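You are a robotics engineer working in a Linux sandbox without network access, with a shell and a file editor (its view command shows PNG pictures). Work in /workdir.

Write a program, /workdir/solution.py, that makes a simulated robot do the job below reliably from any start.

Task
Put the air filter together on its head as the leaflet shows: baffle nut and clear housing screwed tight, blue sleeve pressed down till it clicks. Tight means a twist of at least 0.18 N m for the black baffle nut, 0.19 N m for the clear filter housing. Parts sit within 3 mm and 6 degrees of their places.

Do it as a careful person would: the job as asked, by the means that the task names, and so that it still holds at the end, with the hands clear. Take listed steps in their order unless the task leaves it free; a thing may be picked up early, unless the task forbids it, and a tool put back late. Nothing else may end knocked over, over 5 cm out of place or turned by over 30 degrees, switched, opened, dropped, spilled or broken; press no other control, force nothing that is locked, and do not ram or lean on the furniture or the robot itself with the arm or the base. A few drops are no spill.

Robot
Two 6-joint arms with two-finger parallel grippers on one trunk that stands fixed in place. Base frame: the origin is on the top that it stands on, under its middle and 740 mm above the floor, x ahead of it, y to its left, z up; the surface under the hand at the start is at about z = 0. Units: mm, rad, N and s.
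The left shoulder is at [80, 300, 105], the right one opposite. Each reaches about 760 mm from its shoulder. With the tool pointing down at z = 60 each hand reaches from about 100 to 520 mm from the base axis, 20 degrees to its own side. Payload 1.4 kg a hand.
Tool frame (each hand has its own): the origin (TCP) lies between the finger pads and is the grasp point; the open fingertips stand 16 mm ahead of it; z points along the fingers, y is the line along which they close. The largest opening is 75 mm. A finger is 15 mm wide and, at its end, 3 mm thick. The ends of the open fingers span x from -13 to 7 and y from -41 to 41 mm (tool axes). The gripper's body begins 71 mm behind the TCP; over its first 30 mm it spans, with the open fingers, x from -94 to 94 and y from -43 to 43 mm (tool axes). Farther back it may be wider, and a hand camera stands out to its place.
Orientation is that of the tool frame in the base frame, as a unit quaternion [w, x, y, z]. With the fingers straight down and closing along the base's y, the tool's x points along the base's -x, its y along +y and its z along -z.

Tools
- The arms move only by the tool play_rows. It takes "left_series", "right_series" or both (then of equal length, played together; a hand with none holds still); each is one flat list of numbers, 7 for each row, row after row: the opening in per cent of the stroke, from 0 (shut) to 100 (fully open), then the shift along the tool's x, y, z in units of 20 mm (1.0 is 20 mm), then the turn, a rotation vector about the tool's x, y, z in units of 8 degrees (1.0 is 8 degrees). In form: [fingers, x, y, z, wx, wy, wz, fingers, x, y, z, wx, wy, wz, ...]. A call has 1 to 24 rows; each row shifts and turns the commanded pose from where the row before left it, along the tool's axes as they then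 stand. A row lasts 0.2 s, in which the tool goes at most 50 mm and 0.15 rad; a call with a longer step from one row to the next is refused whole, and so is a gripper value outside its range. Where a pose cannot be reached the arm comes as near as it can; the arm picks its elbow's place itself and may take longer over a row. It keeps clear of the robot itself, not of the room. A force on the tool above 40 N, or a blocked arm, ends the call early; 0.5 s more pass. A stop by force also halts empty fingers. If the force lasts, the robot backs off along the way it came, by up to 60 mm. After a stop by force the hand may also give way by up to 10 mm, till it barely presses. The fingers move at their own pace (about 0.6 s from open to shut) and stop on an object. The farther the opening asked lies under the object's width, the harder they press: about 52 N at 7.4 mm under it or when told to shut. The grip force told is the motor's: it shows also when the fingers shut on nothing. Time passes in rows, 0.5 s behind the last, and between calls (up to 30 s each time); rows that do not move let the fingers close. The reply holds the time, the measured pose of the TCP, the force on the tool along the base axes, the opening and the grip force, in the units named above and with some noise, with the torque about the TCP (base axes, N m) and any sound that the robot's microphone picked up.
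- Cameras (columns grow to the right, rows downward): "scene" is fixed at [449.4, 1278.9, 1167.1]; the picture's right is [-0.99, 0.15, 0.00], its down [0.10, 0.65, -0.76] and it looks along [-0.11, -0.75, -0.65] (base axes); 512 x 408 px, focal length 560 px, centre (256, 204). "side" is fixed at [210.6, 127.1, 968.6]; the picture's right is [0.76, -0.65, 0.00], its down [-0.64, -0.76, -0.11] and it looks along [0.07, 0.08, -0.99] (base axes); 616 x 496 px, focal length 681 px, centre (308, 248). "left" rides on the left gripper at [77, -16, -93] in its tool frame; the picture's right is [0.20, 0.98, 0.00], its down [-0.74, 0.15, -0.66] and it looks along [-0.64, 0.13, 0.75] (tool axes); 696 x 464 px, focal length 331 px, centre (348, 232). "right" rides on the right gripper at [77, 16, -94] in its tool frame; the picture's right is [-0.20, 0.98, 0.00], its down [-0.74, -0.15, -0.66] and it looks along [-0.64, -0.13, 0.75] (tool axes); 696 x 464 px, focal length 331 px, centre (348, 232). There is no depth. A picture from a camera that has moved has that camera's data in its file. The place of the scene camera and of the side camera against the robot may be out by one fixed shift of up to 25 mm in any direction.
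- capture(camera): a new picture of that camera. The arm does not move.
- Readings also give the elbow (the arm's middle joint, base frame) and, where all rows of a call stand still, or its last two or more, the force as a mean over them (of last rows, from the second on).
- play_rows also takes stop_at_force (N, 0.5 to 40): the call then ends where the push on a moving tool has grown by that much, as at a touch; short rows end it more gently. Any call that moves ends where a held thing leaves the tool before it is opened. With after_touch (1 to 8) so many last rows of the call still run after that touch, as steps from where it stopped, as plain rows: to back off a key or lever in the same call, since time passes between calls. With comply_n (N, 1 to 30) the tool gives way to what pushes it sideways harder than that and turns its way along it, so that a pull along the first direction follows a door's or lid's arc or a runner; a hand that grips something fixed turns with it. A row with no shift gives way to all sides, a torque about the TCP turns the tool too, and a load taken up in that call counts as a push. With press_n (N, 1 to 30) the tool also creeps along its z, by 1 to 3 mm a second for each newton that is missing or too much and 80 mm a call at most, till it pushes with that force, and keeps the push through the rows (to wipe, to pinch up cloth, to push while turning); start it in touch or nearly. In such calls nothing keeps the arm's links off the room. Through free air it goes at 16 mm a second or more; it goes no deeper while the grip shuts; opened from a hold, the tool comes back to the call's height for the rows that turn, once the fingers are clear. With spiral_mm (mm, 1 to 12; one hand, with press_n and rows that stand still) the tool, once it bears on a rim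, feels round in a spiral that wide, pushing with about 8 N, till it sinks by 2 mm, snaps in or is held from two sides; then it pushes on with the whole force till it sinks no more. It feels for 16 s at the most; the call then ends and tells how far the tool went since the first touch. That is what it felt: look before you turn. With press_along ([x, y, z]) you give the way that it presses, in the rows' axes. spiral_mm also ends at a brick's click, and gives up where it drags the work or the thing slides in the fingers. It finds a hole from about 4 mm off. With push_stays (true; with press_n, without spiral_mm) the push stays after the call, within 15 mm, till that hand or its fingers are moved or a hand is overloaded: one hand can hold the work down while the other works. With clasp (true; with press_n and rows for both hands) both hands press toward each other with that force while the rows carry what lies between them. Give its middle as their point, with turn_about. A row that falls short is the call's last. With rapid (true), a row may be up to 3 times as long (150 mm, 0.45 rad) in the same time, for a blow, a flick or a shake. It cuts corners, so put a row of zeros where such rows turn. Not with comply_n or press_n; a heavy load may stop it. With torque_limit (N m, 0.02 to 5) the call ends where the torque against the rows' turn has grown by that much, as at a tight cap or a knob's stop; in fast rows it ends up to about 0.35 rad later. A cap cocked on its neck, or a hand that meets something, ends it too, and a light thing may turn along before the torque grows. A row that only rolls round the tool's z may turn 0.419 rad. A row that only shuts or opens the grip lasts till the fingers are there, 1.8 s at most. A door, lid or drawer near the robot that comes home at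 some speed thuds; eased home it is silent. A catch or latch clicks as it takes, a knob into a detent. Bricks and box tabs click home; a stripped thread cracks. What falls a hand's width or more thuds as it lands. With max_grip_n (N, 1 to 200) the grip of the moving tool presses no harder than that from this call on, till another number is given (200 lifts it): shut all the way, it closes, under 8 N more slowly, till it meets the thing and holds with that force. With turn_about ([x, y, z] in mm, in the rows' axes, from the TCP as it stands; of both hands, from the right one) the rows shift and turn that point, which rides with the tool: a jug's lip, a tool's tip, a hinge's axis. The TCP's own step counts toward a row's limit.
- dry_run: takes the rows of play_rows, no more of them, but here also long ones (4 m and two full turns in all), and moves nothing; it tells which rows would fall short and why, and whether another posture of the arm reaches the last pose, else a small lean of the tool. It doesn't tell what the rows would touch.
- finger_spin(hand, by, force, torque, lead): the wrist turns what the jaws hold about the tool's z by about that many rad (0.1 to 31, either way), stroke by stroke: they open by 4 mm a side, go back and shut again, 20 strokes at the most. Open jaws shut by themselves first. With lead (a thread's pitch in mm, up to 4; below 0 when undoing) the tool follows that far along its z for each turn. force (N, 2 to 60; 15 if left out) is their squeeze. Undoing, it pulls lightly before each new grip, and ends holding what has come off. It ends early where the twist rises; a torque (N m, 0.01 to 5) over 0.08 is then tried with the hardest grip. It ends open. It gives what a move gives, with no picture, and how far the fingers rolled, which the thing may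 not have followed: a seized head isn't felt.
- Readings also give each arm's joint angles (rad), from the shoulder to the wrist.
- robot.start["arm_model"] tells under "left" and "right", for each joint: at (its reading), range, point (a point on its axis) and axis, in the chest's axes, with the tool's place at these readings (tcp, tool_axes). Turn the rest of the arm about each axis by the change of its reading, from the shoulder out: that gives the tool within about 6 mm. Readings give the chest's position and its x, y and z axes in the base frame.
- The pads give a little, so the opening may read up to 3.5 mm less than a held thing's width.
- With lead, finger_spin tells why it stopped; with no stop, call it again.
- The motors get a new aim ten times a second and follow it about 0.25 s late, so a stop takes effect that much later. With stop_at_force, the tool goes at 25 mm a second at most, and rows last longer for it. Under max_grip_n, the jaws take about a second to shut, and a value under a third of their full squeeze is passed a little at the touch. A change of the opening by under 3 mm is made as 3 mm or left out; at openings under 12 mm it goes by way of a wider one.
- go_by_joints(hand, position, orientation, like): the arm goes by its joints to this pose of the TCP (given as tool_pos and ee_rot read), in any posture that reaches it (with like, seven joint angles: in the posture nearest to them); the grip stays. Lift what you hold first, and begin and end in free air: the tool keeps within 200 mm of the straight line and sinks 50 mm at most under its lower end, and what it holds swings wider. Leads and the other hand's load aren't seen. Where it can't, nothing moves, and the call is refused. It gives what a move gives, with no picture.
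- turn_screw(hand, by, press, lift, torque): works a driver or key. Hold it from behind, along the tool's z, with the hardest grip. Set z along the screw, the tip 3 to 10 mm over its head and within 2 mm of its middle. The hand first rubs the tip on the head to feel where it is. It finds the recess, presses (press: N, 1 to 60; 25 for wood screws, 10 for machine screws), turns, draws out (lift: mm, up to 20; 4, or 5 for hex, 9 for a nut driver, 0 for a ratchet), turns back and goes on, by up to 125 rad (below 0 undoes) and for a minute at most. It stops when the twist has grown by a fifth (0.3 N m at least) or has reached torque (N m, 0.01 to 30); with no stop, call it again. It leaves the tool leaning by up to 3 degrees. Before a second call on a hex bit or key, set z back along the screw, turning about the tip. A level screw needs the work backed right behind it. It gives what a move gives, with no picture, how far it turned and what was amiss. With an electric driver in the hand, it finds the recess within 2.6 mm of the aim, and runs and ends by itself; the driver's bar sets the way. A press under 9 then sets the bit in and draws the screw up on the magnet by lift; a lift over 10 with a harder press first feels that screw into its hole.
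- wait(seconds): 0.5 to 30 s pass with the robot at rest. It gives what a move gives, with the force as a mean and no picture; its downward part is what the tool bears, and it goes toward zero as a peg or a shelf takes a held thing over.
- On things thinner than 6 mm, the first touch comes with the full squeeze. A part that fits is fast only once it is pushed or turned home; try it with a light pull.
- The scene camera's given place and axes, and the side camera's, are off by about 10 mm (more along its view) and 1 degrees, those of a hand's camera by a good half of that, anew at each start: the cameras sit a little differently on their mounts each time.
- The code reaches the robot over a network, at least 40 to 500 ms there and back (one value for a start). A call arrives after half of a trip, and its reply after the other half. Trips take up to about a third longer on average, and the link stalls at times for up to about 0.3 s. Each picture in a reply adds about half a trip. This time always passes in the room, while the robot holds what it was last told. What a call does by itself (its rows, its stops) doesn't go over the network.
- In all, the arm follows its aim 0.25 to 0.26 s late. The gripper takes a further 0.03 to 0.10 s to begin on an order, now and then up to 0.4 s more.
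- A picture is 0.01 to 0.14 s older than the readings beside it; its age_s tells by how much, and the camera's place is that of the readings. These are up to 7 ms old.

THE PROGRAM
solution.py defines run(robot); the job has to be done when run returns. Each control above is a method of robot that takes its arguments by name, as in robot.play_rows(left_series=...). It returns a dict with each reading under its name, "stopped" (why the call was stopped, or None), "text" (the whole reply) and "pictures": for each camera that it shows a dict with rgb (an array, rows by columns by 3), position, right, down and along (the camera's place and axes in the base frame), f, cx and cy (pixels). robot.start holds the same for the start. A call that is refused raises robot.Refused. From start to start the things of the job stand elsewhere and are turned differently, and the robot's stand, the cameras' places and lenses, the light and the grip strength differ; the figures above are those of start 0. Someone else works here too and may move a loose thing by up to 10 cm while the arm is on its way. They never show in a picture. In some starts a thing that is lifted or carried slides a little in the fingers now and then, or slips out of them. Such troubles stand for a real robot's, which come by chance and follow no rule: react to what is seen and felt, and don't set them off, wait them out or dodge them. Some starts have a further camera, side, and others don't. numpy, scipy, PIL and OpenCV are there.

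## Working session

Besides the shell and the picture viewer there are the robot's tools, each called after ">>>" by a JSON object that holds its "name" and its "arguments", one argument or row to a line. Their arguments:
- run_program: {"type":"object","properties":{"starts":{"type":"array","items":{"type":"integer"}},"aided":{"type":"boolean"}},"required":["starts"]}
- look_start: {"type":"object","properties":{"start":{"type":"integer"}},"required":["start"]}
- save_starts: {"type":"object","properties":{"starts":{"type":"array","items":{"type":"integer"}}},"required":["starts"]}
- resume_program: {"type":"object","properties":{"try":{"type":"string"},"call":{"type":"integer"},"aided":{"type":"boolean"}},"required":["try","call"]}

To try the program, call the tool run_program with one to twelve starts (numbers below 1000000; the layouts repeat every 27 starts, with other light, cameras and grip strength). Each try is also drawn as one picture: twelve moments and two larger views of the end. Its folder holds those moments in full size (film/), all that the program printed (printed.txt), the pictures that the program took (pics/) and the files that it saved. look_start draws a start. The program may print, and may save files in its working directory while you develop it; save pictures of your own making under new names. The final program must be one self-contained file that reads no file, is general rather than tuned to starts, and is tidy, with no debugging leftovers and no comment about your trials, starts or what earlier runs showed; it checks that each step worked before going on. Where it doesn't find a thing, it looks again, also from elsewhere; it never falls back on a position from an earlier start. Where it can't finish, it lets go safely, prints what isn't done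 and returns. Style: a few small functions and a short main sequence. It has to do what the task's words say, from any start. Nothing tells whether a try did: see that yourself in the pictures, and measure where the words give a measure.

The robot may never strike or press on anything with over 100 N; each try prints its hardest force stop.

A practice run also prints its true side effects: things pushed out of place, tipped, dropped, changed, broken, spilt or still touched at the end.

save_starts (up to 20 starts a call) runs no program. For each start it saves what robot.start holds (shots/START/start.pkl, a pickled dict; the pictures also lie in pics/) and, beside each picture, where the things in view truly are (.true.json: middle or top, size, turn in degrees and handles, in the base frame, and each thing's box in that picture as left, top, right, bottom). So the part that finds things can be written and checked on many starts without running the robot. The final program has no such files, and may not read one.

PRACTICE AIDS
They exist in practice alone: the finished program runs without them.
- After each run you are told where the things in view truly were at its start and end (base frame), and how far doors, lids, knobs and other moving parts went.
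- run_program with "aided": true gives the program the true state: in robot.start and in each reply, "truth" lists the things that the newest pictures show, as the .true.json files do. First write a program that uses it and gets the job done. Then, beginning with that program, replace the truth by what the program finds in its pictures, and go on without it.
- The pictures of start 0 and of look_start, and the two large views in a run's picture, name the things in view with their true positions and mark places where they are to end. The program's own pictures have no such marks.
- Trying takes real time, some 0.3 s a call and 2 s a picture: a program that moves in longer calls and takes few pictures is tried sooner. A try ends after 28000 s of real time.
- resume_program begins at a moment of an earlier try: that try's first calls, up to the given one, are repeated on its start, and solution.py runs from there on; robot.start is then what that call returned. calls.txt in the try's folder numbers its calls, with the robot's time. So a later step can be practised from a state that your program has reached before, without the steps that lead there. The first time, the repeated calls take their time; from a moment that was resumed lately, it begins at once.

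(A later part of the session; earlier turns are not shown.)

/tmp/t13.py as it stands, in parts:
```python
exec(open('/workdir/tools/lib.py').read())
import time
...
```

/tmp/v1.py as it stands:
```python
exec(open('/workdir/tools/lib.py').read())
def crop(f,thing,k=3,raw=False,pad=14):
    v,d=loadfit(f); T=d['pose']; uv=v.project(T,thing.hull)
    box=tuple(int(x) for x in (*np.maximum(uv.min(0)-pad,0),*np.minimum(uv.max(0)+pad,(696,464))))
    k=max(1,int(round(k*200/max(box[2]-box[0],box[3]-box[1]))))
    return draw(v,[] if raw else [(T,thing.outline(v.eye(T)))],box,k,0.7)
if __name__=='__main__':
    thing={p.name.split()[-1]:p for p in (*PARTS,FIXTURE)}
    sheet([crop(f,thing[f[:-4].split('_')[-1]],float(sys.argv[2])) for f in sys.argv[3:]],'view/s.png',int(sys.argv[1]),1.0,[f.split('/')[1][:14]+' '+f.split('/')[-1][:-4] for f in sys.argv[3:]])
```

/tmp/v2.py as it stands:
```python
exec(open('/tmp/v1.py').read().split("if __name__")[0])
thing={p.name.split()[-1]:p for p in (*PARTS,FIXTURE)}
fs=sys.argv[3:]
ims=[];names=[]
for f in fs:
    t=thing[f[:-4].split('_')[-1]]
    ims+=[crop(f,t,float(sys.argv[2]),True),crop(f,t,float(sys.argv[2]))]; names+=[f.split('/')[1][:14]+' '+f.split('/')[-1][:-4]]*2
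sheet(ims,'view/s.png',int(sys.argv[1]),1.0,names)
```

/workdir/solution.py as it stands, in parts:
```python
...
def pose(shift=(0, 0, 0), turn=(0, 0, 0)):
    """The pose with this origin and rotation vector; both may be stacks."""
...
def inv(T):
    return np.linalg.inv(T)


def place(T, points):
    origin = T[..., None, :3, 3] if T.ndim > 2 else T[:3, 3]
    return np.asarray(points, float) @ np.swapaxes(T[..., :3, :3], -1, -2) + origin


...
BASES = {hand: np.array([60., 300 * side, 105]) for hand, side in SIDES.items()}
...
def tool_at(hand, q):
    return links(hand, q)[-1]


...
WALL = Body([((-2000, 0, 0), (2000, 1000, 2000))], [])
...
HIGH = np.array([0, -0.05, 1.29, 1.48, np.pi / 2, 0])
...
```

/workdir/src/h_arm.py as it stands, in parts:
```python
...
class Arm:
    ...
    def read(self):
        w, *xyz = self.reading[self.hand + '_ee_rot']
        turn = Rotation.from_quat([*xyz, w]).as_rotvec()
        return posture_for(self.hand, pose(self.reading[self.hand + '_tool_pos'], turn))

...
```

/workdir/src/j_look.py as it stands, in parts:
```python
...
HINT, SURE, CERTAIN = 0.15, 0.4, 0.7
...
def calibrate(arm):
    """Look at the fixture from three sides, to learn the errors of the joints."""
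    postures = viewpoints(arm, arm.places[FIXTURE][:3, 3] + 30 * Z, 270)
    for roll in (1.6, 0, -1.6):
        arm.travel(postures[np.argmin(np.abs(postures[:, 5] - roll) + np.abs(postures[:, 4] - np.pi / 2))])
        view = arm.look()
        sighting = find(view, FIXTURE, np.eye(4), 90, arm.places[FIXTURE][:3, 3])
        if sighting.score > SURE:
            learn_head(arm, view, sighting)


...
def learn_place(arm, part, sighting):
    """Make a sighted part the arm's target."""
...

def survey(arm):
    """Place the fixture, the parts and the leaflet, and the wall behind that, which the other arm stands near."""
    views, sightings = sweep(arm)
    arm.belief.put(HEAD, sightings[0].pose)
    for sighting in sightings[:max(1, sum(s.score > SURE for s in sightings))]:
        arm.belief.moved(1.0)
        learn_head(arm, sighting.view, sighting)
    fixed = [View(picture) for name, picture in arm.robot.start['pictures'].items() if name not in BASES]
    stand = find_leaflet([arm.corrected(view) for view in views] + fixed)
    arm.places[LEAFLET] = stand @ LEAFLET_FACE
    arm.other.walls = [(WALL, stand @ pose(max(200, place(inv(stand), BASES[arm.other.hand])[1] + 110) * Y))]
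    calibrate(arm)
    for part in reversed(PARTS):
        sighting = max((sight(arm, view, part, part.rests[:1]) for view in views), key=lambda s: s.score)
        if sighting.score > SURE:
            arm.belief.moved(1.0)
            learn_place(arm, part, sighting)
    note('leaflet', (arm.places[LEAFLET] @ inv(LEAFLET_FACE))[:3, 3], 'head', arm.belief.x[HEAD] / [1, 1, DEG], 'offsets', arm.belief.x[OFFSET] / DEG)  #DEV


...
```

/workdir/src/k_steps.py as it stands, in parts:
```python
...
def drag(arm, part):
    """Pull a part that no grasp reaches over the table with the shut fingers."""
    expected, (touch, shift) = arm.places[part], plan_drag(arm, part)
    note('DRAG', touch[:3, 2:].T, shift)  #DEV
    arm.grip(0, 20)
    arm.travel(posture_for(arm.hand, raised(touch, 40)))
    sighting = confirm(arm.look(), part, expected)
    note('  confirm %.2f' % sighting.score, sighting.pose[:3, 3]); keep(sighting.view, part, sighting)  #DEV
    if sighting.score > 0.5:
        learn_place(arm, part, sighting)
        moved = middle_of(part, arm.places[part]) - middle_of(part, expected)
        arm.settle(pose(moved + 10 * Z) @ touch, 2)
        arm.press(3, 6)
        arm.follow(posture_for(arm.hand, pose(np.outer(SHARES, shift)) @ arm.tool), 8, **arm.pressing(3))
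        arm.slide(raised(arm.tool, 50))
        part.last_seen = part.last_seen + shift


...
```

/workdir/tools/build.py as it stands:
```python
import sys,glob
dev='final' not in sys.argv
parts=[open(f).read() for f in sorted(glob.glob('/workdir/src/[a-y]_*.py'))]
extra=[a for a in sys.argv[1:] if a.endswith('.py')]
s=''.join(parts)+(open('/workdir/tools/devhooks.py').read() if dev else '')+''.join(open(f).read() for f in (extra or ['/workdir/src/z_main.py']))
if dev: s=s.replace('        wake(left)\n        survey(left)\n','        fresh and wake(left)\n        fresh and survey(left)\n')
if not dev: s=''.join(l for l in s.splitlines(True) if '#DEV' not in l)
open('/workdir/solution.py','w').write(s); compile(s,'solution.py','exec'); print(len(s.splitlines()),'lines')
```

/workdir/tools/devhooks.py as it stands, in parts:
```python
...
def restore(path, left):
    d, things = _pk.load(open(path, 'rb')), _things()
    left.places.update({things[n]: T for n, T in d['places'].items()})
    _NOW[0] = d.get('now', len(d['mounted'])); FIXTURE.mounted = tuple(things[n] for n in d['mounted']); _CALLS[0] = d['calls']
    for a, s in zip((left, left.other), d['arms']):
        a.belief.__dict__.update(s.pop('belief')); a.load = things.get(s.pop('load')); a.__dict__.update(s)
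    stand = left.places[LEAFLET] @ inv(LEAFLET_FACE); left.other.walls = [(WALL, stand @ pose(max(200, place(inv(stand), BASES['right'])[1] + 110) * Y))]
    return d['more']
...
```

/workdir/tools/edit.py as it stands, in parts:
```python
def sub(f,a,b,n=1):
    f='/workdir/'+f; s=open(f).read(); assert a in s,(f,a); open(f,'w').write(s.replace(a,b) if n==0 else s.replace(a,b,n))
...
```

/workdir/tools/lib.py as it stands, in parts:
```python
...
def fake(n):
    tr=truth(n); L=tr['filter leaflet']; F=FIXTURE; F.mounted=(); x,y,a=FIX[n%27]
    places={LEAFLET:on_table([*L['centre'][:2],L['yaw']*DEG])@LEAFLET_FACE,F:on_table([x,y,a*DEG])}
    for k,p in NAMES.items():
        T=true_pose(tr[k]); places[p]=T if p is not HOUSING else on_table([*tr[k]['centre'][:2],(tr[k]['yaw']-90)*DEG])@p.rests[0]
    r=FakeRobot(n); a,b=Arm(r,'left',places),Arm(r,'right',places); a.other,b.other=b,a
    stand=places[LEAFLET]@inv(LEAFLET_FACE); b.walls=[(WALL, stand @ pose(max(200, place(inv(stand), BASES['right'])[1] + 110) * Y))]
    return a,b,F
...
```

```bash
cd /workdir && cat src/g_belief.py; cat src/b_vision.py
```

```text
# ---------------------------------------------------------------- what an arm believes

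OFFSET, SAG, PLAY, MOUNTING = slice(0, 6), slice(6, 10), slice(10, 16), slice(16, 22)
HEAD, TARGET, HELD = slice(22, 25), slice(25, 28), slice(28, 34)
PLAY_DOUBT = np.diag(np.radians([0.1, 0.15, 0.2, 0.35, 0.3, 0.2])) ** 2


class Belief:
    """A Kalman filter for the errors of an arm's joints and camera mount and for the poses of what it works on:
    the fixture, the part to be picked (target) and the part in the fingers (held)."""

    def __init__(self, hand):
        self.hand, self.x, self.P = hand, np.zeros(HELD.stop), np.zeros((HELD.stop,) * 2)
        self.mount, self.rest, self.grasp = MOUNTS[hand], np.eye(4), np.eye(4)
        self.reset(OFFSET, np.radians([0, -0.5, 1.3, -0.5, 0, 0]), np.diag(np.radians([0.05, 0.6, 1, 2, 2, 2])) ** 2)
        self.reset(SAG, np.radians([1.5, 0, 10, 8]), np.diag(np.radians([1, 1, 5, 5])) ** 2)
        self.reset(PLAY, 0, PLAY_DOUBT)
        self.reset(MOUNTING, 0, spread(0.8, 0.25 * DEG))

    def reset(self, slot, value, doubt):
        self.P[slot], self.P[:, slot] = 0, 0
        self.x[slot], self.P[slot, slot] = value, doubt

    def put(self, slot, T, turn=0.2):
        """Begin anew with a thing that rests on the table at about this pose."""
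        self.reset(slot, [*T[:2, 3], np.arctan2(T[1, 0], T[0, 0])], np.diag([40, 40, turn]) ** 2)

    def moved(self, change):
        """The joints' play is forgotten as they turn."""
        keep = np.exp(-np.abs(change).max() / 0.15)
        self.x[PLAY] *= keep
        self.P[PLAY] *= keep
        self.P[:, PLAY] *= keep
        self.P[PLAY, PLAY] += (1 - keep ** 2) * PLAY_DOUBT

    def error(self, x, q):
        """True posture less read posture; each joint sags by the lever, in metres, of the hand's weight."""
        upper, fore, wrist, neck, tool = links(self.hand, q)
        weight = tool[..., :3, :] @ (-30, 0, -120, 1)
        levers = [np.cross(way * T[..., :3, k], T[..., :3, 3] - weight)[..., 2] / 1000
                  for T, k, way in ((upper, 1, 1), (fore, 1, 1), (wrist, 1, 1), (neck, 0, -1))]
        return x[..., OFFSET] + x[..., PLAY] + (x[..., SAG] * np.stack(levers, -1)) @ np.eye(6)[1:5]

    def tool(self, x, q):
        return tool_at(self.hand, q + self.error(x, q))

    def camera(self, x, q):
        return self.tool(x, q) @ self.mount @ twisted(x[..., MOUNTING])

    def thing(self, slot, x, q):
        if slot == HELD:
            return self.tool(x, q) @ self.grasp @ twisted(x[..., HELD])
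        return on_table(x[..., slot]) @ (self.rest if slot == TARGET else np.eye(4))

    def measure(self, view, thing, slot, guess=None, least=0.4):
        """Fit the thing to a hand camera's view. If the fit is good enough, learn from it and tell its share."""
        xs = self.x + 1e-5 * np.eye(len(self.x) + 1, len(self.x), -1)
        seen = inv(self.camera(xs, view.read)) @ self.thing(slot, xs, view.read)
        H = twist(inv(seen[0]) @ seen[1:]).T / 1e-5
        doubt = H @ self.P @ H.T + spread(0.25, 0.15 * DEG)
        prior = view.camera @ seen[0]
        if guess is None:
            tries = prior @ twisted(RANDOM.multivariate_normal(np.zeros(6), 2 * doubt, 800))
            guesses = [prior, tries[np.argmax(view.agreement(tries, thing.outline(view.eye(prior))[::2], 1))]]
        else:
            guesses = [guess]
        fit = max((view.fit(T, thing.outline, prior, doubt, (4, 3, 2, 2)) for T in guesses), key=lambda f: f.share)
        change = twist(inv(prior) @ fit.pose)
        note('  measure', thing.name, 'share %.2f' % fit.share, change / [1, 1, 1, DEG, DEG, DEG], 'chi %.0f' % (change @ inv(doubt) @ change))  #DEV
        sketch(view, thing, prior, fit)  #DEV
        if fit.share < least:
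            return 0
        gain = self.P @ H.T @ inv(doubt)
        self.x += gain @ change
        self.P -= gain @ (doubt - fit.doubt) @ gain.T
        self.P = (self.P + self.P.T) / 2
        return fit.share


# ---------------------------------------------------------------- fitting outlines to pictures
# An outline is an array (n, 3, 3): for each sample its point, its tangent and a vector that points out of the body.

def segment(a, b, out, step=3.0):
    a, b = np.asarray(a, float), np.asarray(b, float)
    n = max(1, round(np.linalg.norm(b - a) / step))
    points = a + (b - a) * ((np.arange(n) + 0.5) / n)[:, None]
    return np.stack(np.broadcast_arrays(points, unit(b - a), np.asarray(out, float)), 1)


def circle(radius, z, step=2.0, centre=(0, 0)):
    a = np.linspace(0, 2 * np.pi, max(8, round(2 * np.pi * radius / step)), endpoint=False)
    out = np.stack([np.cos(a), np.sin(a), 0 * a], 1)
    return np.stack([out * radius + [*centre, z], np.cross(Z, out), out], 1)


def rectangle(low, high, z, step):
    corners = [(low[0], low[1], z), (high[0], low[1], z), (high[0], high[1], z), (low[0], high[1], z)]
    return np.concatenate([segment(corners[i - 1], corners[i], out, step) for i, out in enumerate((-X, -Y, X, Y))])


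def flanks(profile, eye, step=2.0):
    """The silhouette that the eye sees of a body of revolution round z, given as (radius, z) from the bottom up."""
    lines, slopes = [np.zeros((0, 3, 3))], [(r1 - r0) / (z1 - z0) for (r0, z0), (r1, z1) in itertools.pairwise(profile)]
    for (r0, z0), (r1, z1), slope in zip(profile, profile[1:], slopes):
        cosine = (r0 + slope * (eye[2] - z0)) / max(np.hypot(*eye[:2]), 1e-6)
        for a in np.arctan2(eye[1], eye[0]) + np.array([1, -1]) * np.arccos(cosine) if abs(cosine) < 1 else ():
            out = np.array([np.cos(a), np.sin(a), 0])
            lines.append(segment(r0 * out + z0 * Z, r1 * out + z1 * Z, out - slope * Z, step))
    for corner, pair in zip(profile[1:], itertools.pairwise(slopes)):
        rim = circle(*corner, step)
        below, above = (((eye - rim[:, 0]) * (rim[:, 2] - slope * Z)).sum(1) > 0 for slope in pair)
        lines.append(rim[below != above])
    return np.concatenate(lines)


def hidden(points, eye, boxes=(), cylinders=()):
    """Which points lie behind a box (low corner, high corner) or a cylinder round z (radius, low, high)."""
    ray = eye - points
    ray[np.abs(ray) < 1e-6] = 1e-6
    blocked = np.zeros(len(points), bool)
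    least = 0.8 / np.linalg.norm(ray, axis=1)
    for low, high in boxes:
        a, b = (np.add(low, 0.2) - points) / ray, (np.subtract(high, 0.2) - points) / ray
        blocked |= np.minimum(np.maximum(a, b).min(1), 1) > np.maximum(np.minimum(a, b).max(1), least)
    for radius, low, high in cylinders:
        a, b = (low + 0.2 - points[:, 2]) / ray[:, 2], (high - 0.2 - points[:, 2]) / ray[:, 2]
        flat = (ray[:, :2] ** 2).sum(1)
        middle = -(points[:, :2] * ray[:, :2]).sum(1) / flat
        half = np.sqrt(np.maximum(middle ** 2 - ((points[:, :2] ** 2).sum(1) - (radius - 0.2) ** 2) / flat, 0))
        leave = np.minimum(np.minimum(np.maximum(a, b), middle + half), 1)
        blocked |= leave > np.maximum(np.maximum(np.minimum(a, b), middle - half), least)
    return blocked


WOOD = np.float32([4.6, 0.26, -0.36])
Fit = namedtuple('Fit', 'pose doubt share samples')


class View:
    """A picture, the pose of its camera, and masks of the pixels that are free of the hand or show known things.

    A pixel's tint is its log brightness, its log of red over green and its log of blue over green.
    """

    def __init__(self, picture, camera=None):
        self.rgb = np.ascontiguousarray(picture['rgb'][..., :3], np.float32)
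        self.smooth = cv2.GaussianBlur(self.rgb, (0, 0), 0.8)
        self.f, self.centre = picture['f'], np.array([picture['cx'], picture['cy']]) - 0.5
        self.camera = frame(picture['position'], picture['along'], picture['right']) if camera is None else camera
        self.free = np.ones(self.rgb.shape[:2], np.uint8)
        self.known, self.fields = False, {}

    def project(self, T, points):
        local = place(inv(self.camera) @ T, points)
        return local[..., :2] / np.maximum(local[..., 2:], 1) * self.f + self.centre

    def rays(self, pixels):
        flat = (np.asarray(pixels, float) - self.centre) / self.f
        return unit(np.concatenate([flat, np.ones_like(flat[..., :1])], -1)) @ self.camera[:3, :3].T

    def eye(self, T):
        return place(inv(T), self.camera[:3, 3])

    def sample(self, image, pixels):
        flat = pixels.reshape(-1, 2).astype(np.float32)
        padded = np.resize(flat, (len(flat) // 256 + 1, 256, 2))
        values = cv2.remap(image, padded, None, cv2.INTER_LINEAR if image.dtype == np.float32 else cv2.INTER_NEAREST)
        return values.reshape((-1,) + image.shape[2:])[:len(flat)].reshape(pixels.shape[:-1] + image.shape[2:])

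    def patch(self, T, points, margin=0):
        """A mask of the hull of the points, widened by so many pixels."""
        mask, points = np.zeros_like(self.free), points[place(inv(self.camera) @ T, points)[:, 2] > 5]
        if len(points):
            hull = cv2.convexHull(np.clip(self.project(T, points), -4000, 4000).round().astype(np.int32))
            cv2.polylines(cv2.fillConvexPoly(mask, hull, 1), [hull], True, 1, 2 * margin + 1)
        return mask > 0

    def cover(self, T, points, margin=3):
        self.free[self.patch(T, points, margin)] = 0

    def trace(self, T, outline):
        """The outline's pixels, and their unit normals, pointing out of the body."""
        at, along, out = (self.project(T, outline[:, 0] + 0.1 * v) for v in (0, outline[:, 1], outline[:, 2]))
        normal = unit((along - at)[..., ::-1] * [1, -1])
        return at, normal * np.where((normal * (out - at)).sum(-1, keepdims=True) < 0, -1, 1)

    def field(self, blur):
        """The direction of the edges at each pixel, as the doubled angle's cosine and sine times their clarity."""
        if blur not in self.fields:
            level = np.log(self.smooth + 25)
            gx, gy = (cv2.Sobel(level, cv2.CV_32F, *d, scale=1 / 8) for d in ((1, 0), (0, 1)))
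            xx, xy, yy = (gx * gx).sum(2), (gx * gy).sum(2), (gy * gy).sum(2)
            both = np.dstack([xx - yy, 2 * xy]) / (xx + yy + 0.035 ** 2)[..., None]
            self.fields[blur] = cv2.GaussianBlur(both, (0, 0), blur) if blur else both
        return self.fields[blur]

    def agreement(self, T, outline, blur=0):
        """How well edges run along the outline, from 0 (chance) to 1, for one pose or a stack of them."""
        at, n = self.trace(T, outline)
        field, seen = self.sample(self.field(blur), at), self.sample(self.free, at)
        along = field[..., 0] * (n[..., 0] ** 2 - n[..., 1] ** 2) + field[..., 1] * 2 * n[..., 0] * n[..., 1]
        return (along * seen).sum(-1) / np.maximum(seen.sum(-1), 0.35 * len(outline) + 1e-6)

    def nearest_edges(self, at, normal, reach, polarity=None):
        """For each pixel: the offset along its normal to the likeliest edge, and a weight for it."""
        steps = np.arange(-reach - 1.5, reach + 1.6, 0.5)
        line = at[:, None] + steps[:, None] * normal[:, None]
        side = normal[:, None, ::-1] * [1, -1]
        profile = sum(self.sample(self.smooth, line + k * side) for k in (-1, 0, 1)) / 3
        slope = (profile[:, 2:] - profile[:, :-2]) / (profile.mean((1, 2), keepdims=True) + 25)
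        strength = np.linalg.norm(slope, axis=2) if polarity is None else np.maximum(slope @ polarity, 0)
        before, peak, after = strength[:, :-2], strength[:, 1:-1], strength[:, 2:]
        offsets = steps[2:-2]
        merit = (peak >= before) * (peak >= after) * np.sqrt(peak) * np.exp(-0.7 * (offsets / reach) ** 2)
        pick = np.arange(len(at)), merit.argmax(1)
        fine = 0.25 * (after - before)[pick] / np.maximum((2 * peak - before - after)[pick], 1e-6)
        clear = self.sample(self.free, line).min(1) * (merit[pick] > 0)
        return offsets[pick[1]] + np.clip(fine, -0.5, 0.5), clear * peak[pick] ** 2 / (peak[pick] ** 2 + 0.05 ** 2)

    def fit(self, T, outline_of, prior, doubt, reaches=(6, 4, 3, 2, 2), polarity=None):
        """Draw the pose T onto the picture's edges; outline_of(eye) gives the outline.

        doubt is the covariance of the prior pose, as shift and turn in its own axes. Returns the pose, its
        covariance, the share of the visible outline that lies on edges and the number of its samples.
        """
        x, stiff = twist(inv(prior) @ T), inv(doubt)
        nudges = np.vstack([np.zeros(6), np.diag([1e-2] * 3 + [1e-4] * 3)])
        for reach in reaches:
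            poses = prior @ twisted(x + nudges)
            outline = outline_of(self.eye(poses[0]))
            at, normal = self.trace(poses[0], outline)
            miss, weight = self.nearest_edges(at, normal, reach, polarity)
            slopes = ((self.project(poses[1:], outline[:, 0]) - at) * normal).sum(-1).T / nudges.sum(0)
            step = np.zeros(6)
            for scale in (reach, reach / 2, reach / 4, reach / 4):
                w = weight / (1 + ((miss - slopes @ step) / scale) ** 2) ** 2 / (0.5 + reach / 4) ** 2
                firmness = slopes.T * w @ slopes + stiff
                step = np.linalg.solve(firmness, slopes.T * w @ miss - stiff @ x)
            x += step
        seen = max(self.sample(self.free, at).sum(), 0.35 * len(outline), 1)
        on_edges = (weight * (np.abs(miss - slopes @ step) < 0.9)).sum()
        return Fit(prior @ twisted(x), inv(firmness), on_edges / seen, seen)

    def contrast(self):
        """Each pixel's tint less that of the table's wood nearby."""
        level = np.log(self.smooth + 8)
        tint = np.dstack([level.mean(2), level[..., 0] - level[..., 1], level[..., 2] - level[..., 1]])
        brown = (np.abs(tint[..., 1:] - WOOD[1:]) < (0.14, 0.18)).all(2)
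        tint -= np.median(tint[brown], 0) if brown.any() else WOOD
        wood = (np.abs(tint) < (0.7, 0.09, 0.14)).all(2).astype(np.float32)[..., None]
        shade = cv2.blur(cv2.blur(np.dstack([tint * wood, wood]), (35, 35)), (35, 35))
        return tint - shade[..., :3] / (shade[..., 3:] + 0.05)

    def likeness(self, colour):
        """How near each pixel comes to a colour, given as a contrast and its spread."""
        near = np.exp(-0.5 * (((self.contrast - colour[0]) / colour[1]) ** 2).sum(2))
        like_wood = np.exp(-0.5 * ((self.contrast[..., 1:] / np.float32([0.06, 0.09])) ** 2).sum(2))
        return np.where(self.known, 0, near * (1 - like_wood) * self.free)
```

```bash
cd /workdir && cat > /tmp/e1.py <<'EOF'
exec(open('/workdir/tools/edit.py').read())
import inspect
print(open('/workdir/tools/edit.py').read())
EOF
python3 /tmp/e1.py; python3 /tmp/v2.py 2 1 runs/042_start284/fits/101_sight_element.pkl runs/042_start284/fits/112_sight_element.pkl runs/042_start284/fits/127_sight_element.pkl runs/042_start284/fits/140_sight_element.pkl
```

```text
def sub(f,a,b,n=1):
    f='/workdir/'+f; s=open(f).read(); assert a in s,(f,a); open(f,'w').write(s.replace(a,b) if n==0 else s.replace(a,b,n))
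def between(f,a,b,new):
    f='/workdir/'+f; s=open(f).read(); i=s.index(a); j=s.index(b,i+1) if b else len(s); open(f,'w').write(s[:i]+new+s[j:])
```

View /workdir/view/s.png

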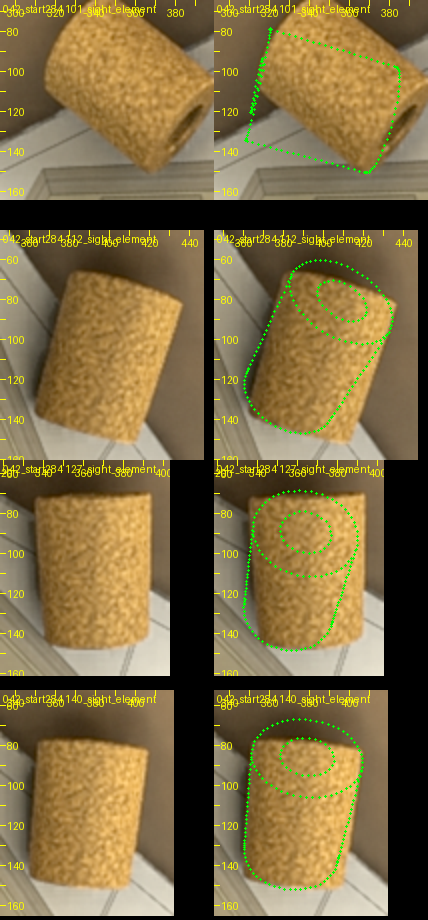

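```bash
cd /workdir && W=170 tools/lg runs/042_start284 "sight|confirm|DRAG|PLAN|TROUBLE|   at" | head -70
```

```text
runs/042_start284
```

```bash
cd /workdir && cat tools/lg; grep -E "sight|confirm|DRAG|PLAN|TROUBLE|   at" runs/042_start284/log.txt | cut -c1-150 | head -70; ls runs/042_start284/fits | head -50
```

```text
#!/bin/bash
# lg [dir] [from-pattern] : show a log compactly
d=${1:-$(ls -d /workdir/runs/* | tail -1)}; [ "$d" = . ] && d=$(ls -d /workdir/runs/* | tail -1)
echo $d; sed -n "/${2:-CHECKPOINT survey}/,\$p" $d/log.txt | sed -E 's/ +/ /g; s/\[ /[/g; s/ \]/]/g; s/play_r/p/; s/measure (filter|swirl|baffle|guard) /m /' | cut -c1-${W:-210}
  sight filter element 0.00  1.0
  sight filter element 0.00  1.0
  sight filter element 0.04 [756.17  26.83  -0.18] 1.0
  sight filter element 0.58 [421.24 -30.85  21.71] 0.0
  sight filter element 0.53 [431.75 -28.69  -2.  ] 1.0
   at filter element [439.81 -25.94  13.  ]
PLAN right filter element -inf tilt 0 
DRAG [[  0.15  -0.28  -0.95]
  confirm 0.42 [419.08 -37.16  17.37]
  sight filter element 0.54 [428.97 -28.48  11.56] 0.0
  sight filter element 0.38 [448.88 -37.9    5.41] 0.0
   at filter element [444.73 -27.18  13.  ]
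PLAN right filter element -inf tilt 0 
DRAG [[  0.4   -0.08  -0.91]
  confirm 0.42 [429.91 -26.25  11.5 ]
  sight filter element 0.09 [446.47 -30.37  22.06] 0.0
  sight filter element 0.11 [361.56  41.08   5.66] 0.0
  sight filter element 0.34 [432.06 -31.27  -5.75] 1.0
  sight filter element 0.42 [451.3  -30.83  21.27] 0.0
   at filter element [436.47 -29.39  13.  ]
PLAN right filter element -inf tilt 0 
DRAG [[  0.47  -0.    -0.88]
  confirm 0.45 [470.1  -31.82   8.19]
  sight filter element 0.24 [418.71 -32.09   3.9 ] 0.0
  sight filter element 0.31 [436.36 -23.7    2.56] 1.0
  sight filter element 0.57 [454.63 -29.73  18.4 ] 0.0
   at filter element [439.39 -27.9   13.  ]
PLAN right filter element -inf tilt 0 
DRAG [[  0.38  -0.06  -0.92]
  confirm 0.49 [456.37 -27.51  16.09]
  sight filter element 0.18 [421.72 -32.7   16.78] 0.0
  sight filter element 0.44 [435.85 -21.9    6.43] 1.0
  sight filter element 0.43 [431.96 -28.54   6.99] 1.0
   at filter element [433.62 -18.71  16.  ]
PLAN left filter element -3.1 tilt 22 
  confirm 0.35 [440.84 -32.47  -3.6 ]
TROUBLE filter element it is no longer in its place
  sight filter element 0.54 [423.92 -27.83  20.  ] 0.0
  sight filter element 0.53 [423.36 -27.54  17.46] 0.0
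   at filter element [441.98 -26.42  13.  ]
PLAN right filter element -inf tilt 0 
DRAG [[  0.4    0.01  -0.92]
  confirm 0.46 [425.62 -28.18  14.87]
  sight filter element 0.29 [453.31 -29.53  19.82] 0.0
  sight filter element 0.59 [455.75 -27.98  17.28] 0.0
   at filter element [439.57 -26.69  13.  ]
PLAN right filter element -inf tilt 0 
DRAG [[  0.4   -0.1   -0.91]
  confirm 0.45 [459.49 -29.96  13.05]
  sight filter element 0.37 [441.59 -47.7    6.33] 0.0
  sight filter element 0.55 [431.97 -28.23   0.61] 1.0
   at filter element [430.05 -25.64  16.  ]
PLAN left filter element -3.6 tilt 22 
  confirm 0.43 [441.9  -33.13  -2.78]
TROUBLE filter element it is no longer in its place
086_000_head.jpg
086_000_head.pkl
086_001_element.jpg
086_001_element.pkl
086_002_element.jpg
086_002_element.pkl
088_sight_element.pkl
090_sight_element.pkl
092_sight_element.pkl
094_sight_element.pkl
096_003_element.jpg
096_003_element.pkl
096_sight_element.pkl
101_sight_element.pkl
103_004_head.jpg
103_004_head.pkl
103_005_element.jpg
103_005_element.pkl
103_006_element.jpg
103_006_element.pkl
105_sight_element.pkl
107_007_element.jpg
107_007_element.pkl
107_sight_element.pkl
112_sight_element.pkl
114_008_head.jpg
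114_008_head.pkl
114_009_element.jpg
114_009_element.pkl
114_010_element.jpg
114_010_element.pkl
116_sight_element.pkl
118_sight_element.pkl
120_sight_element.pkl
122_011_element.jpg
122_011_element.pkl
122_sight_element.pkl
127_sight_element.pkl
129_012_head.jpg
129_012_head.pkl
129_013_element.jpg
129_013_element.pkl
129_014_element.jpg
129_014_element.pkl
131_sight_element.pkl
133_sight_element.pkl
135_015_element.jpg
135_015_element.pkl
135_sight_element.pkl
140_sight_element.pkl
```

```bash
cd /workdir && cat > /tmp/e1.py <<'EOF'
exec(open('/workdir/tools/edit.py').read())
sub('src/j_look.py', """    arm.other.walls = [(WALL, stand @ pose(max(200, place(inv(stand), BASES[arm.other.hand])[1] + 110) * Y))]
""", """    arm.other.walls = [wall_behind(stand, arm.other.hand)]
""")
sub('src/j_look.py', '''def survey(arm):
    """Place the fixture, the parts and the leaflet, and the wall behind that, which the other arm stands near."""
''', '''def wall_behind(stand, hand):
    """The wall behind the leaflet's stand, taken to be as near as it can be while the raised arm is free of it."""
    arm = place(inv(stand), [BASES[hand], tool_at(hand, HIGH)[:3, 3]])
    return WALL, stand @ pose(max(165, arm[:, 1].max() + 100) * Y)


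def survey(arm):
    """Place the fixture, the parts and the leaflet, and the wall behind that, which the other arm stands near."""
''')
sub('src/k_steps.py', """    if sighting.score > 0.5:
        learn_place(arm, part, sighting)
        moved""", """    if sighting.score > SURE:
        learn_place(arm, part, sighting)
        moved""")
sub('tools/devhooks.py', "left.other.walls = [(WALL, stand @ pose(max(200, place(inv(stand), BASES['right'])[1] + 110) * Y))]", "left.other.walls = [wall_behind(stand, 'right')]")
sub('tools/lib.py', "b.walls=[(WALL, stand @ pose(max(200, place(inv(stand), BASES['right'])[1] + 110) * Y))]", "b.walls=[wall_behind(stand, 'right')]")
EOF
python3 /tmp/e1.py && python3 tools/build.py && grep -n "range(30)" solution.py && cat /tmp/t13.py
```

```text
1655 lines
1618:    for _ in range(30):
exec(open('/workdir/tools/lib.py').read())
import time
for n in (6,21,26):
    a,b,F=fake(n); teleport(a,HIGH); teleport(b,HIGH)
    for p in PARTS[:3]: del a.places[p]
    print('layout',n, 'route to HIGH', route('right',fake(n)[1].posture,HIGH,b.carried(),b.bodies())[1])
    for x in (420,320,220,120):
        line=''
        for y in (-100,-200,-300,-400):
            for yaw in (0,130):
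                a.places[HOUSING]=on_table([x,y,yaw*DEG])@HOUSING.rests[0]
                if min(gap(place(inv(B),HOUSING.balls(a.places[HOUSING])[:,:3]),body).min() for body,B in b.bodies(HOUSING)+[(ARM_FOOT,pose(BASES['right']))])<4: line+='   x  '; continue
                m=plan_move(a,HOUSING,a)
                if m.merit==-np.inf: m=plan_move(b,HOUSING,a)
                line+=' %s%4.0f'%(m.arm.hand[0],m.merit)
            line+=' |'
        print(x,line,flush=True)
```

>>> {"name": "run_program", "arguments": {
  "starts": [323,303,304,305,306,307,308,309,310,311,312,313]
}}

```text
start 323: the program ran to its end; ended at 689 s after 373 calls; force stops 0; side effects: none; picture: runs/043_start323/film.png
truly, at the start (base frame, mm): white swirl ring middle [285.0, 36.0, 5.0], turned -139.0 degrees; bronze filter element middle [252.0, -23.0, 16.0], turned 132.0 degrees; black baffle nut middle [692.0, 67.0, 6.0], turned -105.0 degrees; clear filter housing middle [201.0, 83.0, 23.0], turned -5.0 degrees; blue guard sleeve middle [403.0, 167.0, 31.0], turned -64.0 degrees; filter leaflet middle [453.0, -215.0, 133.0], turned 163.0 degrees
truly, at the end (base frame, mm): white swirl ring middle [415.0, 8.0, 71.0], turned -9.0 degrees; bronze filter element middle [415.0, 8.0, 92.0], turned 136.0 degrees; black baffle nut middle [415.0, 8.0, 114.0], turned 68.0 degrees; clear filter housing middle [415.0, 8.0, 106.0], turned 45.0 degrees; blue guard sleeve middle [415.0, 8.0, 87.0], turned -76.0 degrees; filter leaflet middle [453.0, -215.0, 133.0], turned 163.0 degrees
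filter element: it has been moved
filter element: it is no longer in its place

start 303: the program ran to its end; ended at 615 s after 321 calls; force stops 0; side effects: none; picture: runs/043_start303/film.png
truly, at the start (base frame, mm): white swirl ring middle [300.0, 233.0, 5.0], turned 139.0 degrees; bronze filter element middle [333.0, 281.0, 16.0], turned 113.0 degrees; black baffle nut middle [514.0, 319.0, 6.0], turned -82.0 degrees; clear filter housing middle [107.0, -87.0, 23.0], turned -31.0 degrees; blue guard sleeve middle [409.0, 342.0, 31.0], turned -46.0 degrees; filter leaflet middle [502.0, -85.0, 133.0], turned -135.0 degrees
truly, at the end (base frame, mm): white swirl ring middle [359.0, 157.0, 71.0], turned 137.0 degrees; bronze filter element middle [359.0, 158.0, 92.0], turned 86.0 degrees; black baffle nut middle [359.0, 158.0, 114.0], turned 81.0 degrees; clear filter housing middle [359.0, 158.0, 106.0], turned 71.0 degrees; blue guard sleeve middle [359.0, 158.0, 87.0], turned -84.0 degrees; filter leaflet middle [502.0, -85.0, 133.0], turned -135.0 degrees

start 304: the program ran to its end; ended at 639 s after 317 calls; force stops 0; side effects: none; picture: runs/043_start304/film.png
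truly, at the start (base frame, mm): white swirl ring middle [456.0, 318.0, 5.0], turned 28.0 degrees; bronze filter element middle [427.0, 23.0, 16.0], turned -108.0 degrees; black baffle nut middle [481.0, 235.0, 6.0], turned -106.0 degrees; clear filter housing middle [239.0, 225.0, 23.0], turned 26.0 degrees; blue guard sleeve middle [302.0, 4.0, 31.0], turned 65.0 degrees; filter leaflet middle [589.0, -13.0, 133.0], turned -135.0 degrees
truly, at the end (base frame, mm): white swirl ring middle [359.0, 157.0, 71.0], turned 2.0 degrees; bronze filter element middle [358.0, 158.0, 92.0], turned -99.0 degrees; black baffle nut middle [359.0, 158.0, 114.0], turned 77.0 degrees; clear filter housing middle [359.0, 158.0, 106.0], turned -71.0 degrees; blue guard sleeve middle [359.0, 158.0, 87.0], turned 88.0 degrees; filter leaflet middle [589.0, -13.0, 133.0], turned -135.0 degrees
filter housing: it is no longer in its place

start 305: the program ran to its end; ended at 644 s after 325 calls; force stops 0; side effects: none; picture: runs/043_start305/film.png
truly, at the start (base frame, mm): white swirl ring middle [449.0, 278.0, 5.0], turned 40.0 degrees; bronze filter element middle [182.0, 130.0, 16.0], turned 97.0 degrees; black baffle nut middle [316.0, 223.0, 6.0], turned 167.0 degrees; clear filter housing middle [269.0, -77.0, 23.0], turned -132.0 degrees; blue guard sleeve middle [427.0, 201.0, 31.0], turned -48.0 degrees; filter leaflet middle [498.0, -155.0, 133.0], turned -131.0 degrees; green pane middle [701.0, 536.0, 21.0], turned -135.0 degrees
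truly, at the end (base frame, mm): white swirl ring middle [288.0, 87.0, 71.0], turned -23.0 degrees; bronze filter element middle [288.0, 87.0, 92.0], turned 117.0 degrees; black baffle nut middle [288.0, 87.0, 114.0], turned -20.0 degrees; clear filter housing middle [288.0, 87.0, 106.0], turned -4.0 degrees; blue guard sleeve middle [288.0, 87.0, 87.0], turned -76.0 degrees; filter leaflet middle [498.0, -155.0, 133.0], turned -131.0 degrees

start 306: the program ran to its end; ended at 600 s after 342 calls; force stops 0; side effects: none; picture: runs/043_start306/film.png
truly, at the start (base frame, mm): white swirl ring middle [297.0, 253.0, 5.0], turned -27.0 degrees; bronze filter element middle [293.0, 33.0, 16.0], turned -116.0 degrees; black baffle nut middle [439.0, 99.0, 6.0], turned -151.0 degrees; clear filter housing middle [194.0, 147.0, 23.0], turned 22.0 degrees; blue guard sleeve middle [391.0, 308.0, 31.0], turned 138.0 degrees; filter leaflet middle [547.0, -36.0, 133.0], turned -130.0 degrees
truly, at the end (base frame, mm): white swirl ring middle [359.0, 158.0, 71.0], turned -41.0 degrees; bronze filter element middle [358.0, 157.0, 92.0], turned -99.0 degrees; black baffle nut middle [359.0, 158.0, 114.0], turned 48.0 degrees; clear filter housing middle [359.0, 158.0, 106.0], turned 43.0 degrees; blue guard sleeve middle [359.0, 158.0, 87.0], turned 112.0 degrees; filter leaflet middle [547.0, -36.0, 133.0], turned -130.0 degrees

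start 307: the program ran to its end; ended at 664 s after 375 calls; force stops 0; side effects: none; picture: runs/043_start307/film.png
truly, at the start (base frame, mm): white swirl ring middle [365.0, 379.0, 5.0], turned 59.0 degrees; bronze filter element middle [272.0, 2.0, 16.0], turned -164.0 degrees; black baffle nut middle [355.0, 66.0, 6.0], turned -16.0 degrees; clear filter housing middle [393.0, 160.0, 23.0], turned 146.0 degrees; blue guard sleeve middle [539.0, 288.0, 31.0], turned 85.0 degrees; filter leaflet middle [470.0, -84.0, 133.0], turned -136.0 degrees; green pane middle [701.0, 607.0, 21.0], turned -135.0 degrees
truly, at the end (base frame, mm): white swirl ring middle [288.0, 158.0, 71.0], turned 5.0 degrees; bronze filter element middle [288.0, 158.0, 92.0], turned -147.0 degrees; black baffle nut middle [288.0, 158.0, 114.0], turned -127.0 degrees; clear filter housing middle [288.0, 158.0, 106.0], turned 102.0 degrees; blue guard sleeve middle [288.0, 158.0, 87.0], turned 45.0 degrees; filter leaflet middle [470.0, -84.0, 133.0], turned -136.0 degrees
filter housing: it stands elsewhere

start 308: the program ran to its end; ended at 618 s after 336 calls; force stops 0; side effects: none; picture: runs/043_start308/film.png
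truly, at the start (base frame, mm): white swirl ring middle [513.0, 229.0, 5.0], turned -168.0 degrees; bronze filter element middle [164.0, 246.0, 16.0], turned -148.0 degrees; black baffle nut middle [304.0, 242.0, 6.0], turned -123.0 degrees; clear filter housing middle [251.0, -61.0, 23.0], turned -151.0 degrees; blue guard sleeve middle [213.0, 122.0, 31.0], turned 34.0 degrees; filter leaflet middle [547.0, -67.0, 133.0], turned -139.0 degrees
truly, at the end (base frame, mm): white swirl ring middle [358.0, 158.0, 71.0], turned -171.0 degrees; bronze filter element middle [358.0, 158.0, 92.0], turned 172.0 degrees; black baffle nut middle [359.0, 158.0, 114.0], turned 96.0 degrees; clear filter housing middle [359.0, 158.0, 106.0], turned 3.0 degrees; blue guard sleeve middle [359.0, 158.0, 87.0], turned 43.0 degrees; filter leaflet middle [547.0, -67.0, 133.0], turned -139.0 degrees
swirl ring: it is no longer in its place

start 309: the program ran to its end; ended at 644 s after 352 calls; force stops 0; side effects: none; picture: runs/043_start309/film.png
truly, at the start (base frame, mm): white swirl ring middle [427.0, 79.0, 5.0], turned 45.0 degrees; bronze filter element middle [187.0, -44.0, 16.0], turned 16.0 degrees; black baffle nut middle [457.0, 290.0, 6.0], turned -15.0 degrees; clear filter housing middle [318.0, 55.0, 23.0], turned 79.0 degrees; blue guard sleeve middle [271.0, 349.0, 31.0], turned 51.0 degrees; filter leaflet middle [532.0, -71.0, 133.0], turned -133.0 degrees
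truly, at the end (base frame, mm): white swirl ring middle [358.0, 158.0, 71.0], turned 43.0 degrees; bronze filter element middle [358.0, 158.0, 92.0], turned 55.0 degrees; black baffle nut middle [359.0, 158.0, 114.0], turned 159.0 degrees; clear filter housing middle [359.0, 158.0, 106.0], turned 83.0 degrees; blue guard sleeve middle [359.0, 158.0, 87.0], turned -11.0 degrees; filter leaflet middle [532.0, -71.0, 133.0], turned -133.0 degrees
filter housing: it slipped out of the fingers

start 310: the program ran to its end; ended at 699 s after 364 calls; force stops 0; side effects: none; picture: runs/043_start310/film.png
truly, at the start (base frame, mm): white swirl ring middle [504.0, 332.0, 5.0], turned 95.0 degrees; bronze filter element middle [415.0, 32.0, 16.0], turned 47.0 degrees; black baffle nut middle [205.0, 217.0, 6.0], turned 142.0 degrees; clear filter housing middle [130.0, -114.0, 23.0], turned -85.0 degrees; blue guard sleeve middle [168.0, 12.0, 31.0], turned -11.0 degrees; filter leaflet middle [540.0, -93.0, 133.0], turned -131.0 degrees; green pane middle [701.0, 536.0, 21.0], turned -135.0 degrees
truly, at the end (base frame, mm): white swirl ring middle [288.0, 87.0, 71.0], turned 56.0 degrees; bronze filter element middle [288.0, 87.0, 92.0], turned 69.0 degrees; black baffle nut middle [288.0, 87.0, 114.0], turned -59.0 degrees; clear filter housing middle [288.0, 87.0, 106.0], turned 67.0 degrees; blue guard sleeve middle [288.0, 87.0, 87.0], turned 20.0 degrees; filter leaflet middle [540.0, -93.0, 133.0], turned -131.0 degrees
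baffle nut: it has been moved
baffle nut: it is no longer in its place

start 311: the program ran to its end; ended at 604 s after 312 calls; force stops 0; side effects: none; picture: runs/043_start311/film.png
truly, at the start (base frame, mm): white swirl ring middle [364.0, 19.0, 5.0], turned -35.0 degrees; bronze filter element middle [442.0, 55.0, 16.0], turned 155.0 degrees; black baffle nut middle [215.0, 200.0, 6.0], turned -55.0 degrees; clear filter housing middle [285.0, -49.0, 23.0], turned 116.0 degrees; blue guard sleeve middle [518.0, 225.0, 31.0], turned 136.0 degrees; filter leaflet middle [471.0, -154.0, 133.0], turned -129.0 degrees; green pane middle [737.0, 571.0, 21.0], turned -135.0 degrees
truly, at the end (base frame, mm): white swirl ring middle [323.0, 123.0, 71.0], turned -26.0 degrees; bronze filter element middle [323.0, 122.0, 92.0], turned 128.0 degrees; black baffle nut middle [323.0, 122.0, 114.0], turned 120.0 degrees; clear filter housing middle [323.0, 122.0, 106.0], turned 68.0 degrees; blue guard sleeve middle [323.0, 122.0, 87.0], turned 110.0 degrees; filter leaflet middle [471.0, -154.0, 133.0], turned -129.0 degrees

start 312: the program ran to its end; ended at 656 s after 353 calls; force stops 0; side effects: none; picture: runs/043_start312/film.png
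truly, at the start (base frame, mm): white swirl ring middle [254.0, 362.0, 5.0], turned -96.0 degrees; bronze filter element middle [448.0, 362.0, 16.0], turned -130.0 degrees; black baffle nut middle [402.0, 283.0, 6.0], turned 66.0 degrees; clear filter housing middle [154.0, 76.0, 23.0], turned 128.0 degrees; blue guard sleeve middle [368.0, 429.0, 31.0], turned 152.0 degrees; filter leaflet middle [535.0, 28.0, 133.0], turned -127.0 degrees
truly, at the end (base frame, mm): white swirl ring middle [323.0, 193.0, 71.0], turned -102.0 degrees; bronze filter element middle [323.0, 193.0, 92.0], turned -170.0 degrees; black baffle nut middle [323.0, 193.0, 114.0], turned -121.0 degrees; clear filter housing middle [323.0, 193.0, 106.0], turned 62.0 degrees; blue guard sleeve middle [323.0, 193.0, 87.0], turned 100.0 degrees; filter leaflet middle [535.0, 28.0, 133.0], turned -127.0 degrees
swirl ring: it has been moved
swirl ring: it is no longer in its place

start 313: the program ran to its end; ended at 563 s after 310 calls; force stops 0; side effects: none; picture: runs/043_start313/film.png
truly, at the start (base frame, mm): white swirl ring middle [400.0, 37.0, 5.0], turned 123.0 degrees; bronze filter element middle [126.0, 179.0, 16.0], turned 159.0 degrees; black baffle nut middle [503.0, 159.0, 6.0], turned 116.0 degrees; clear filter housing middle [343.0, 245.0, 23.0], turned -44.0 degrees; blue guard sleeve middle [404.0, 350.0, 31.0], turned -83.0 degrees; filter leaflet middle [546.0, -83.0, 133.0], turned -142.0 degrees
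truly, at the end (base frame, mm): white swirl ring middle [359.0, 158.0, 71.0], turned 132.0 degrees; bronze filter element middle [359.0, 158.0, 92.0], turned 154.0 degrees; black baffle nut middle [359.0, 158.0, 114.0], turned -33.0 degrees; clear filter housing middle [359.0, 158.0, 106.0], turned 104.0 degrees; blue guard sleeve middle [359.0, 158.0, 87.0], turned -129.0 degrees; filter leaflet middle [546.0, -83.0, 133.0], turned -142.0 degrees
```

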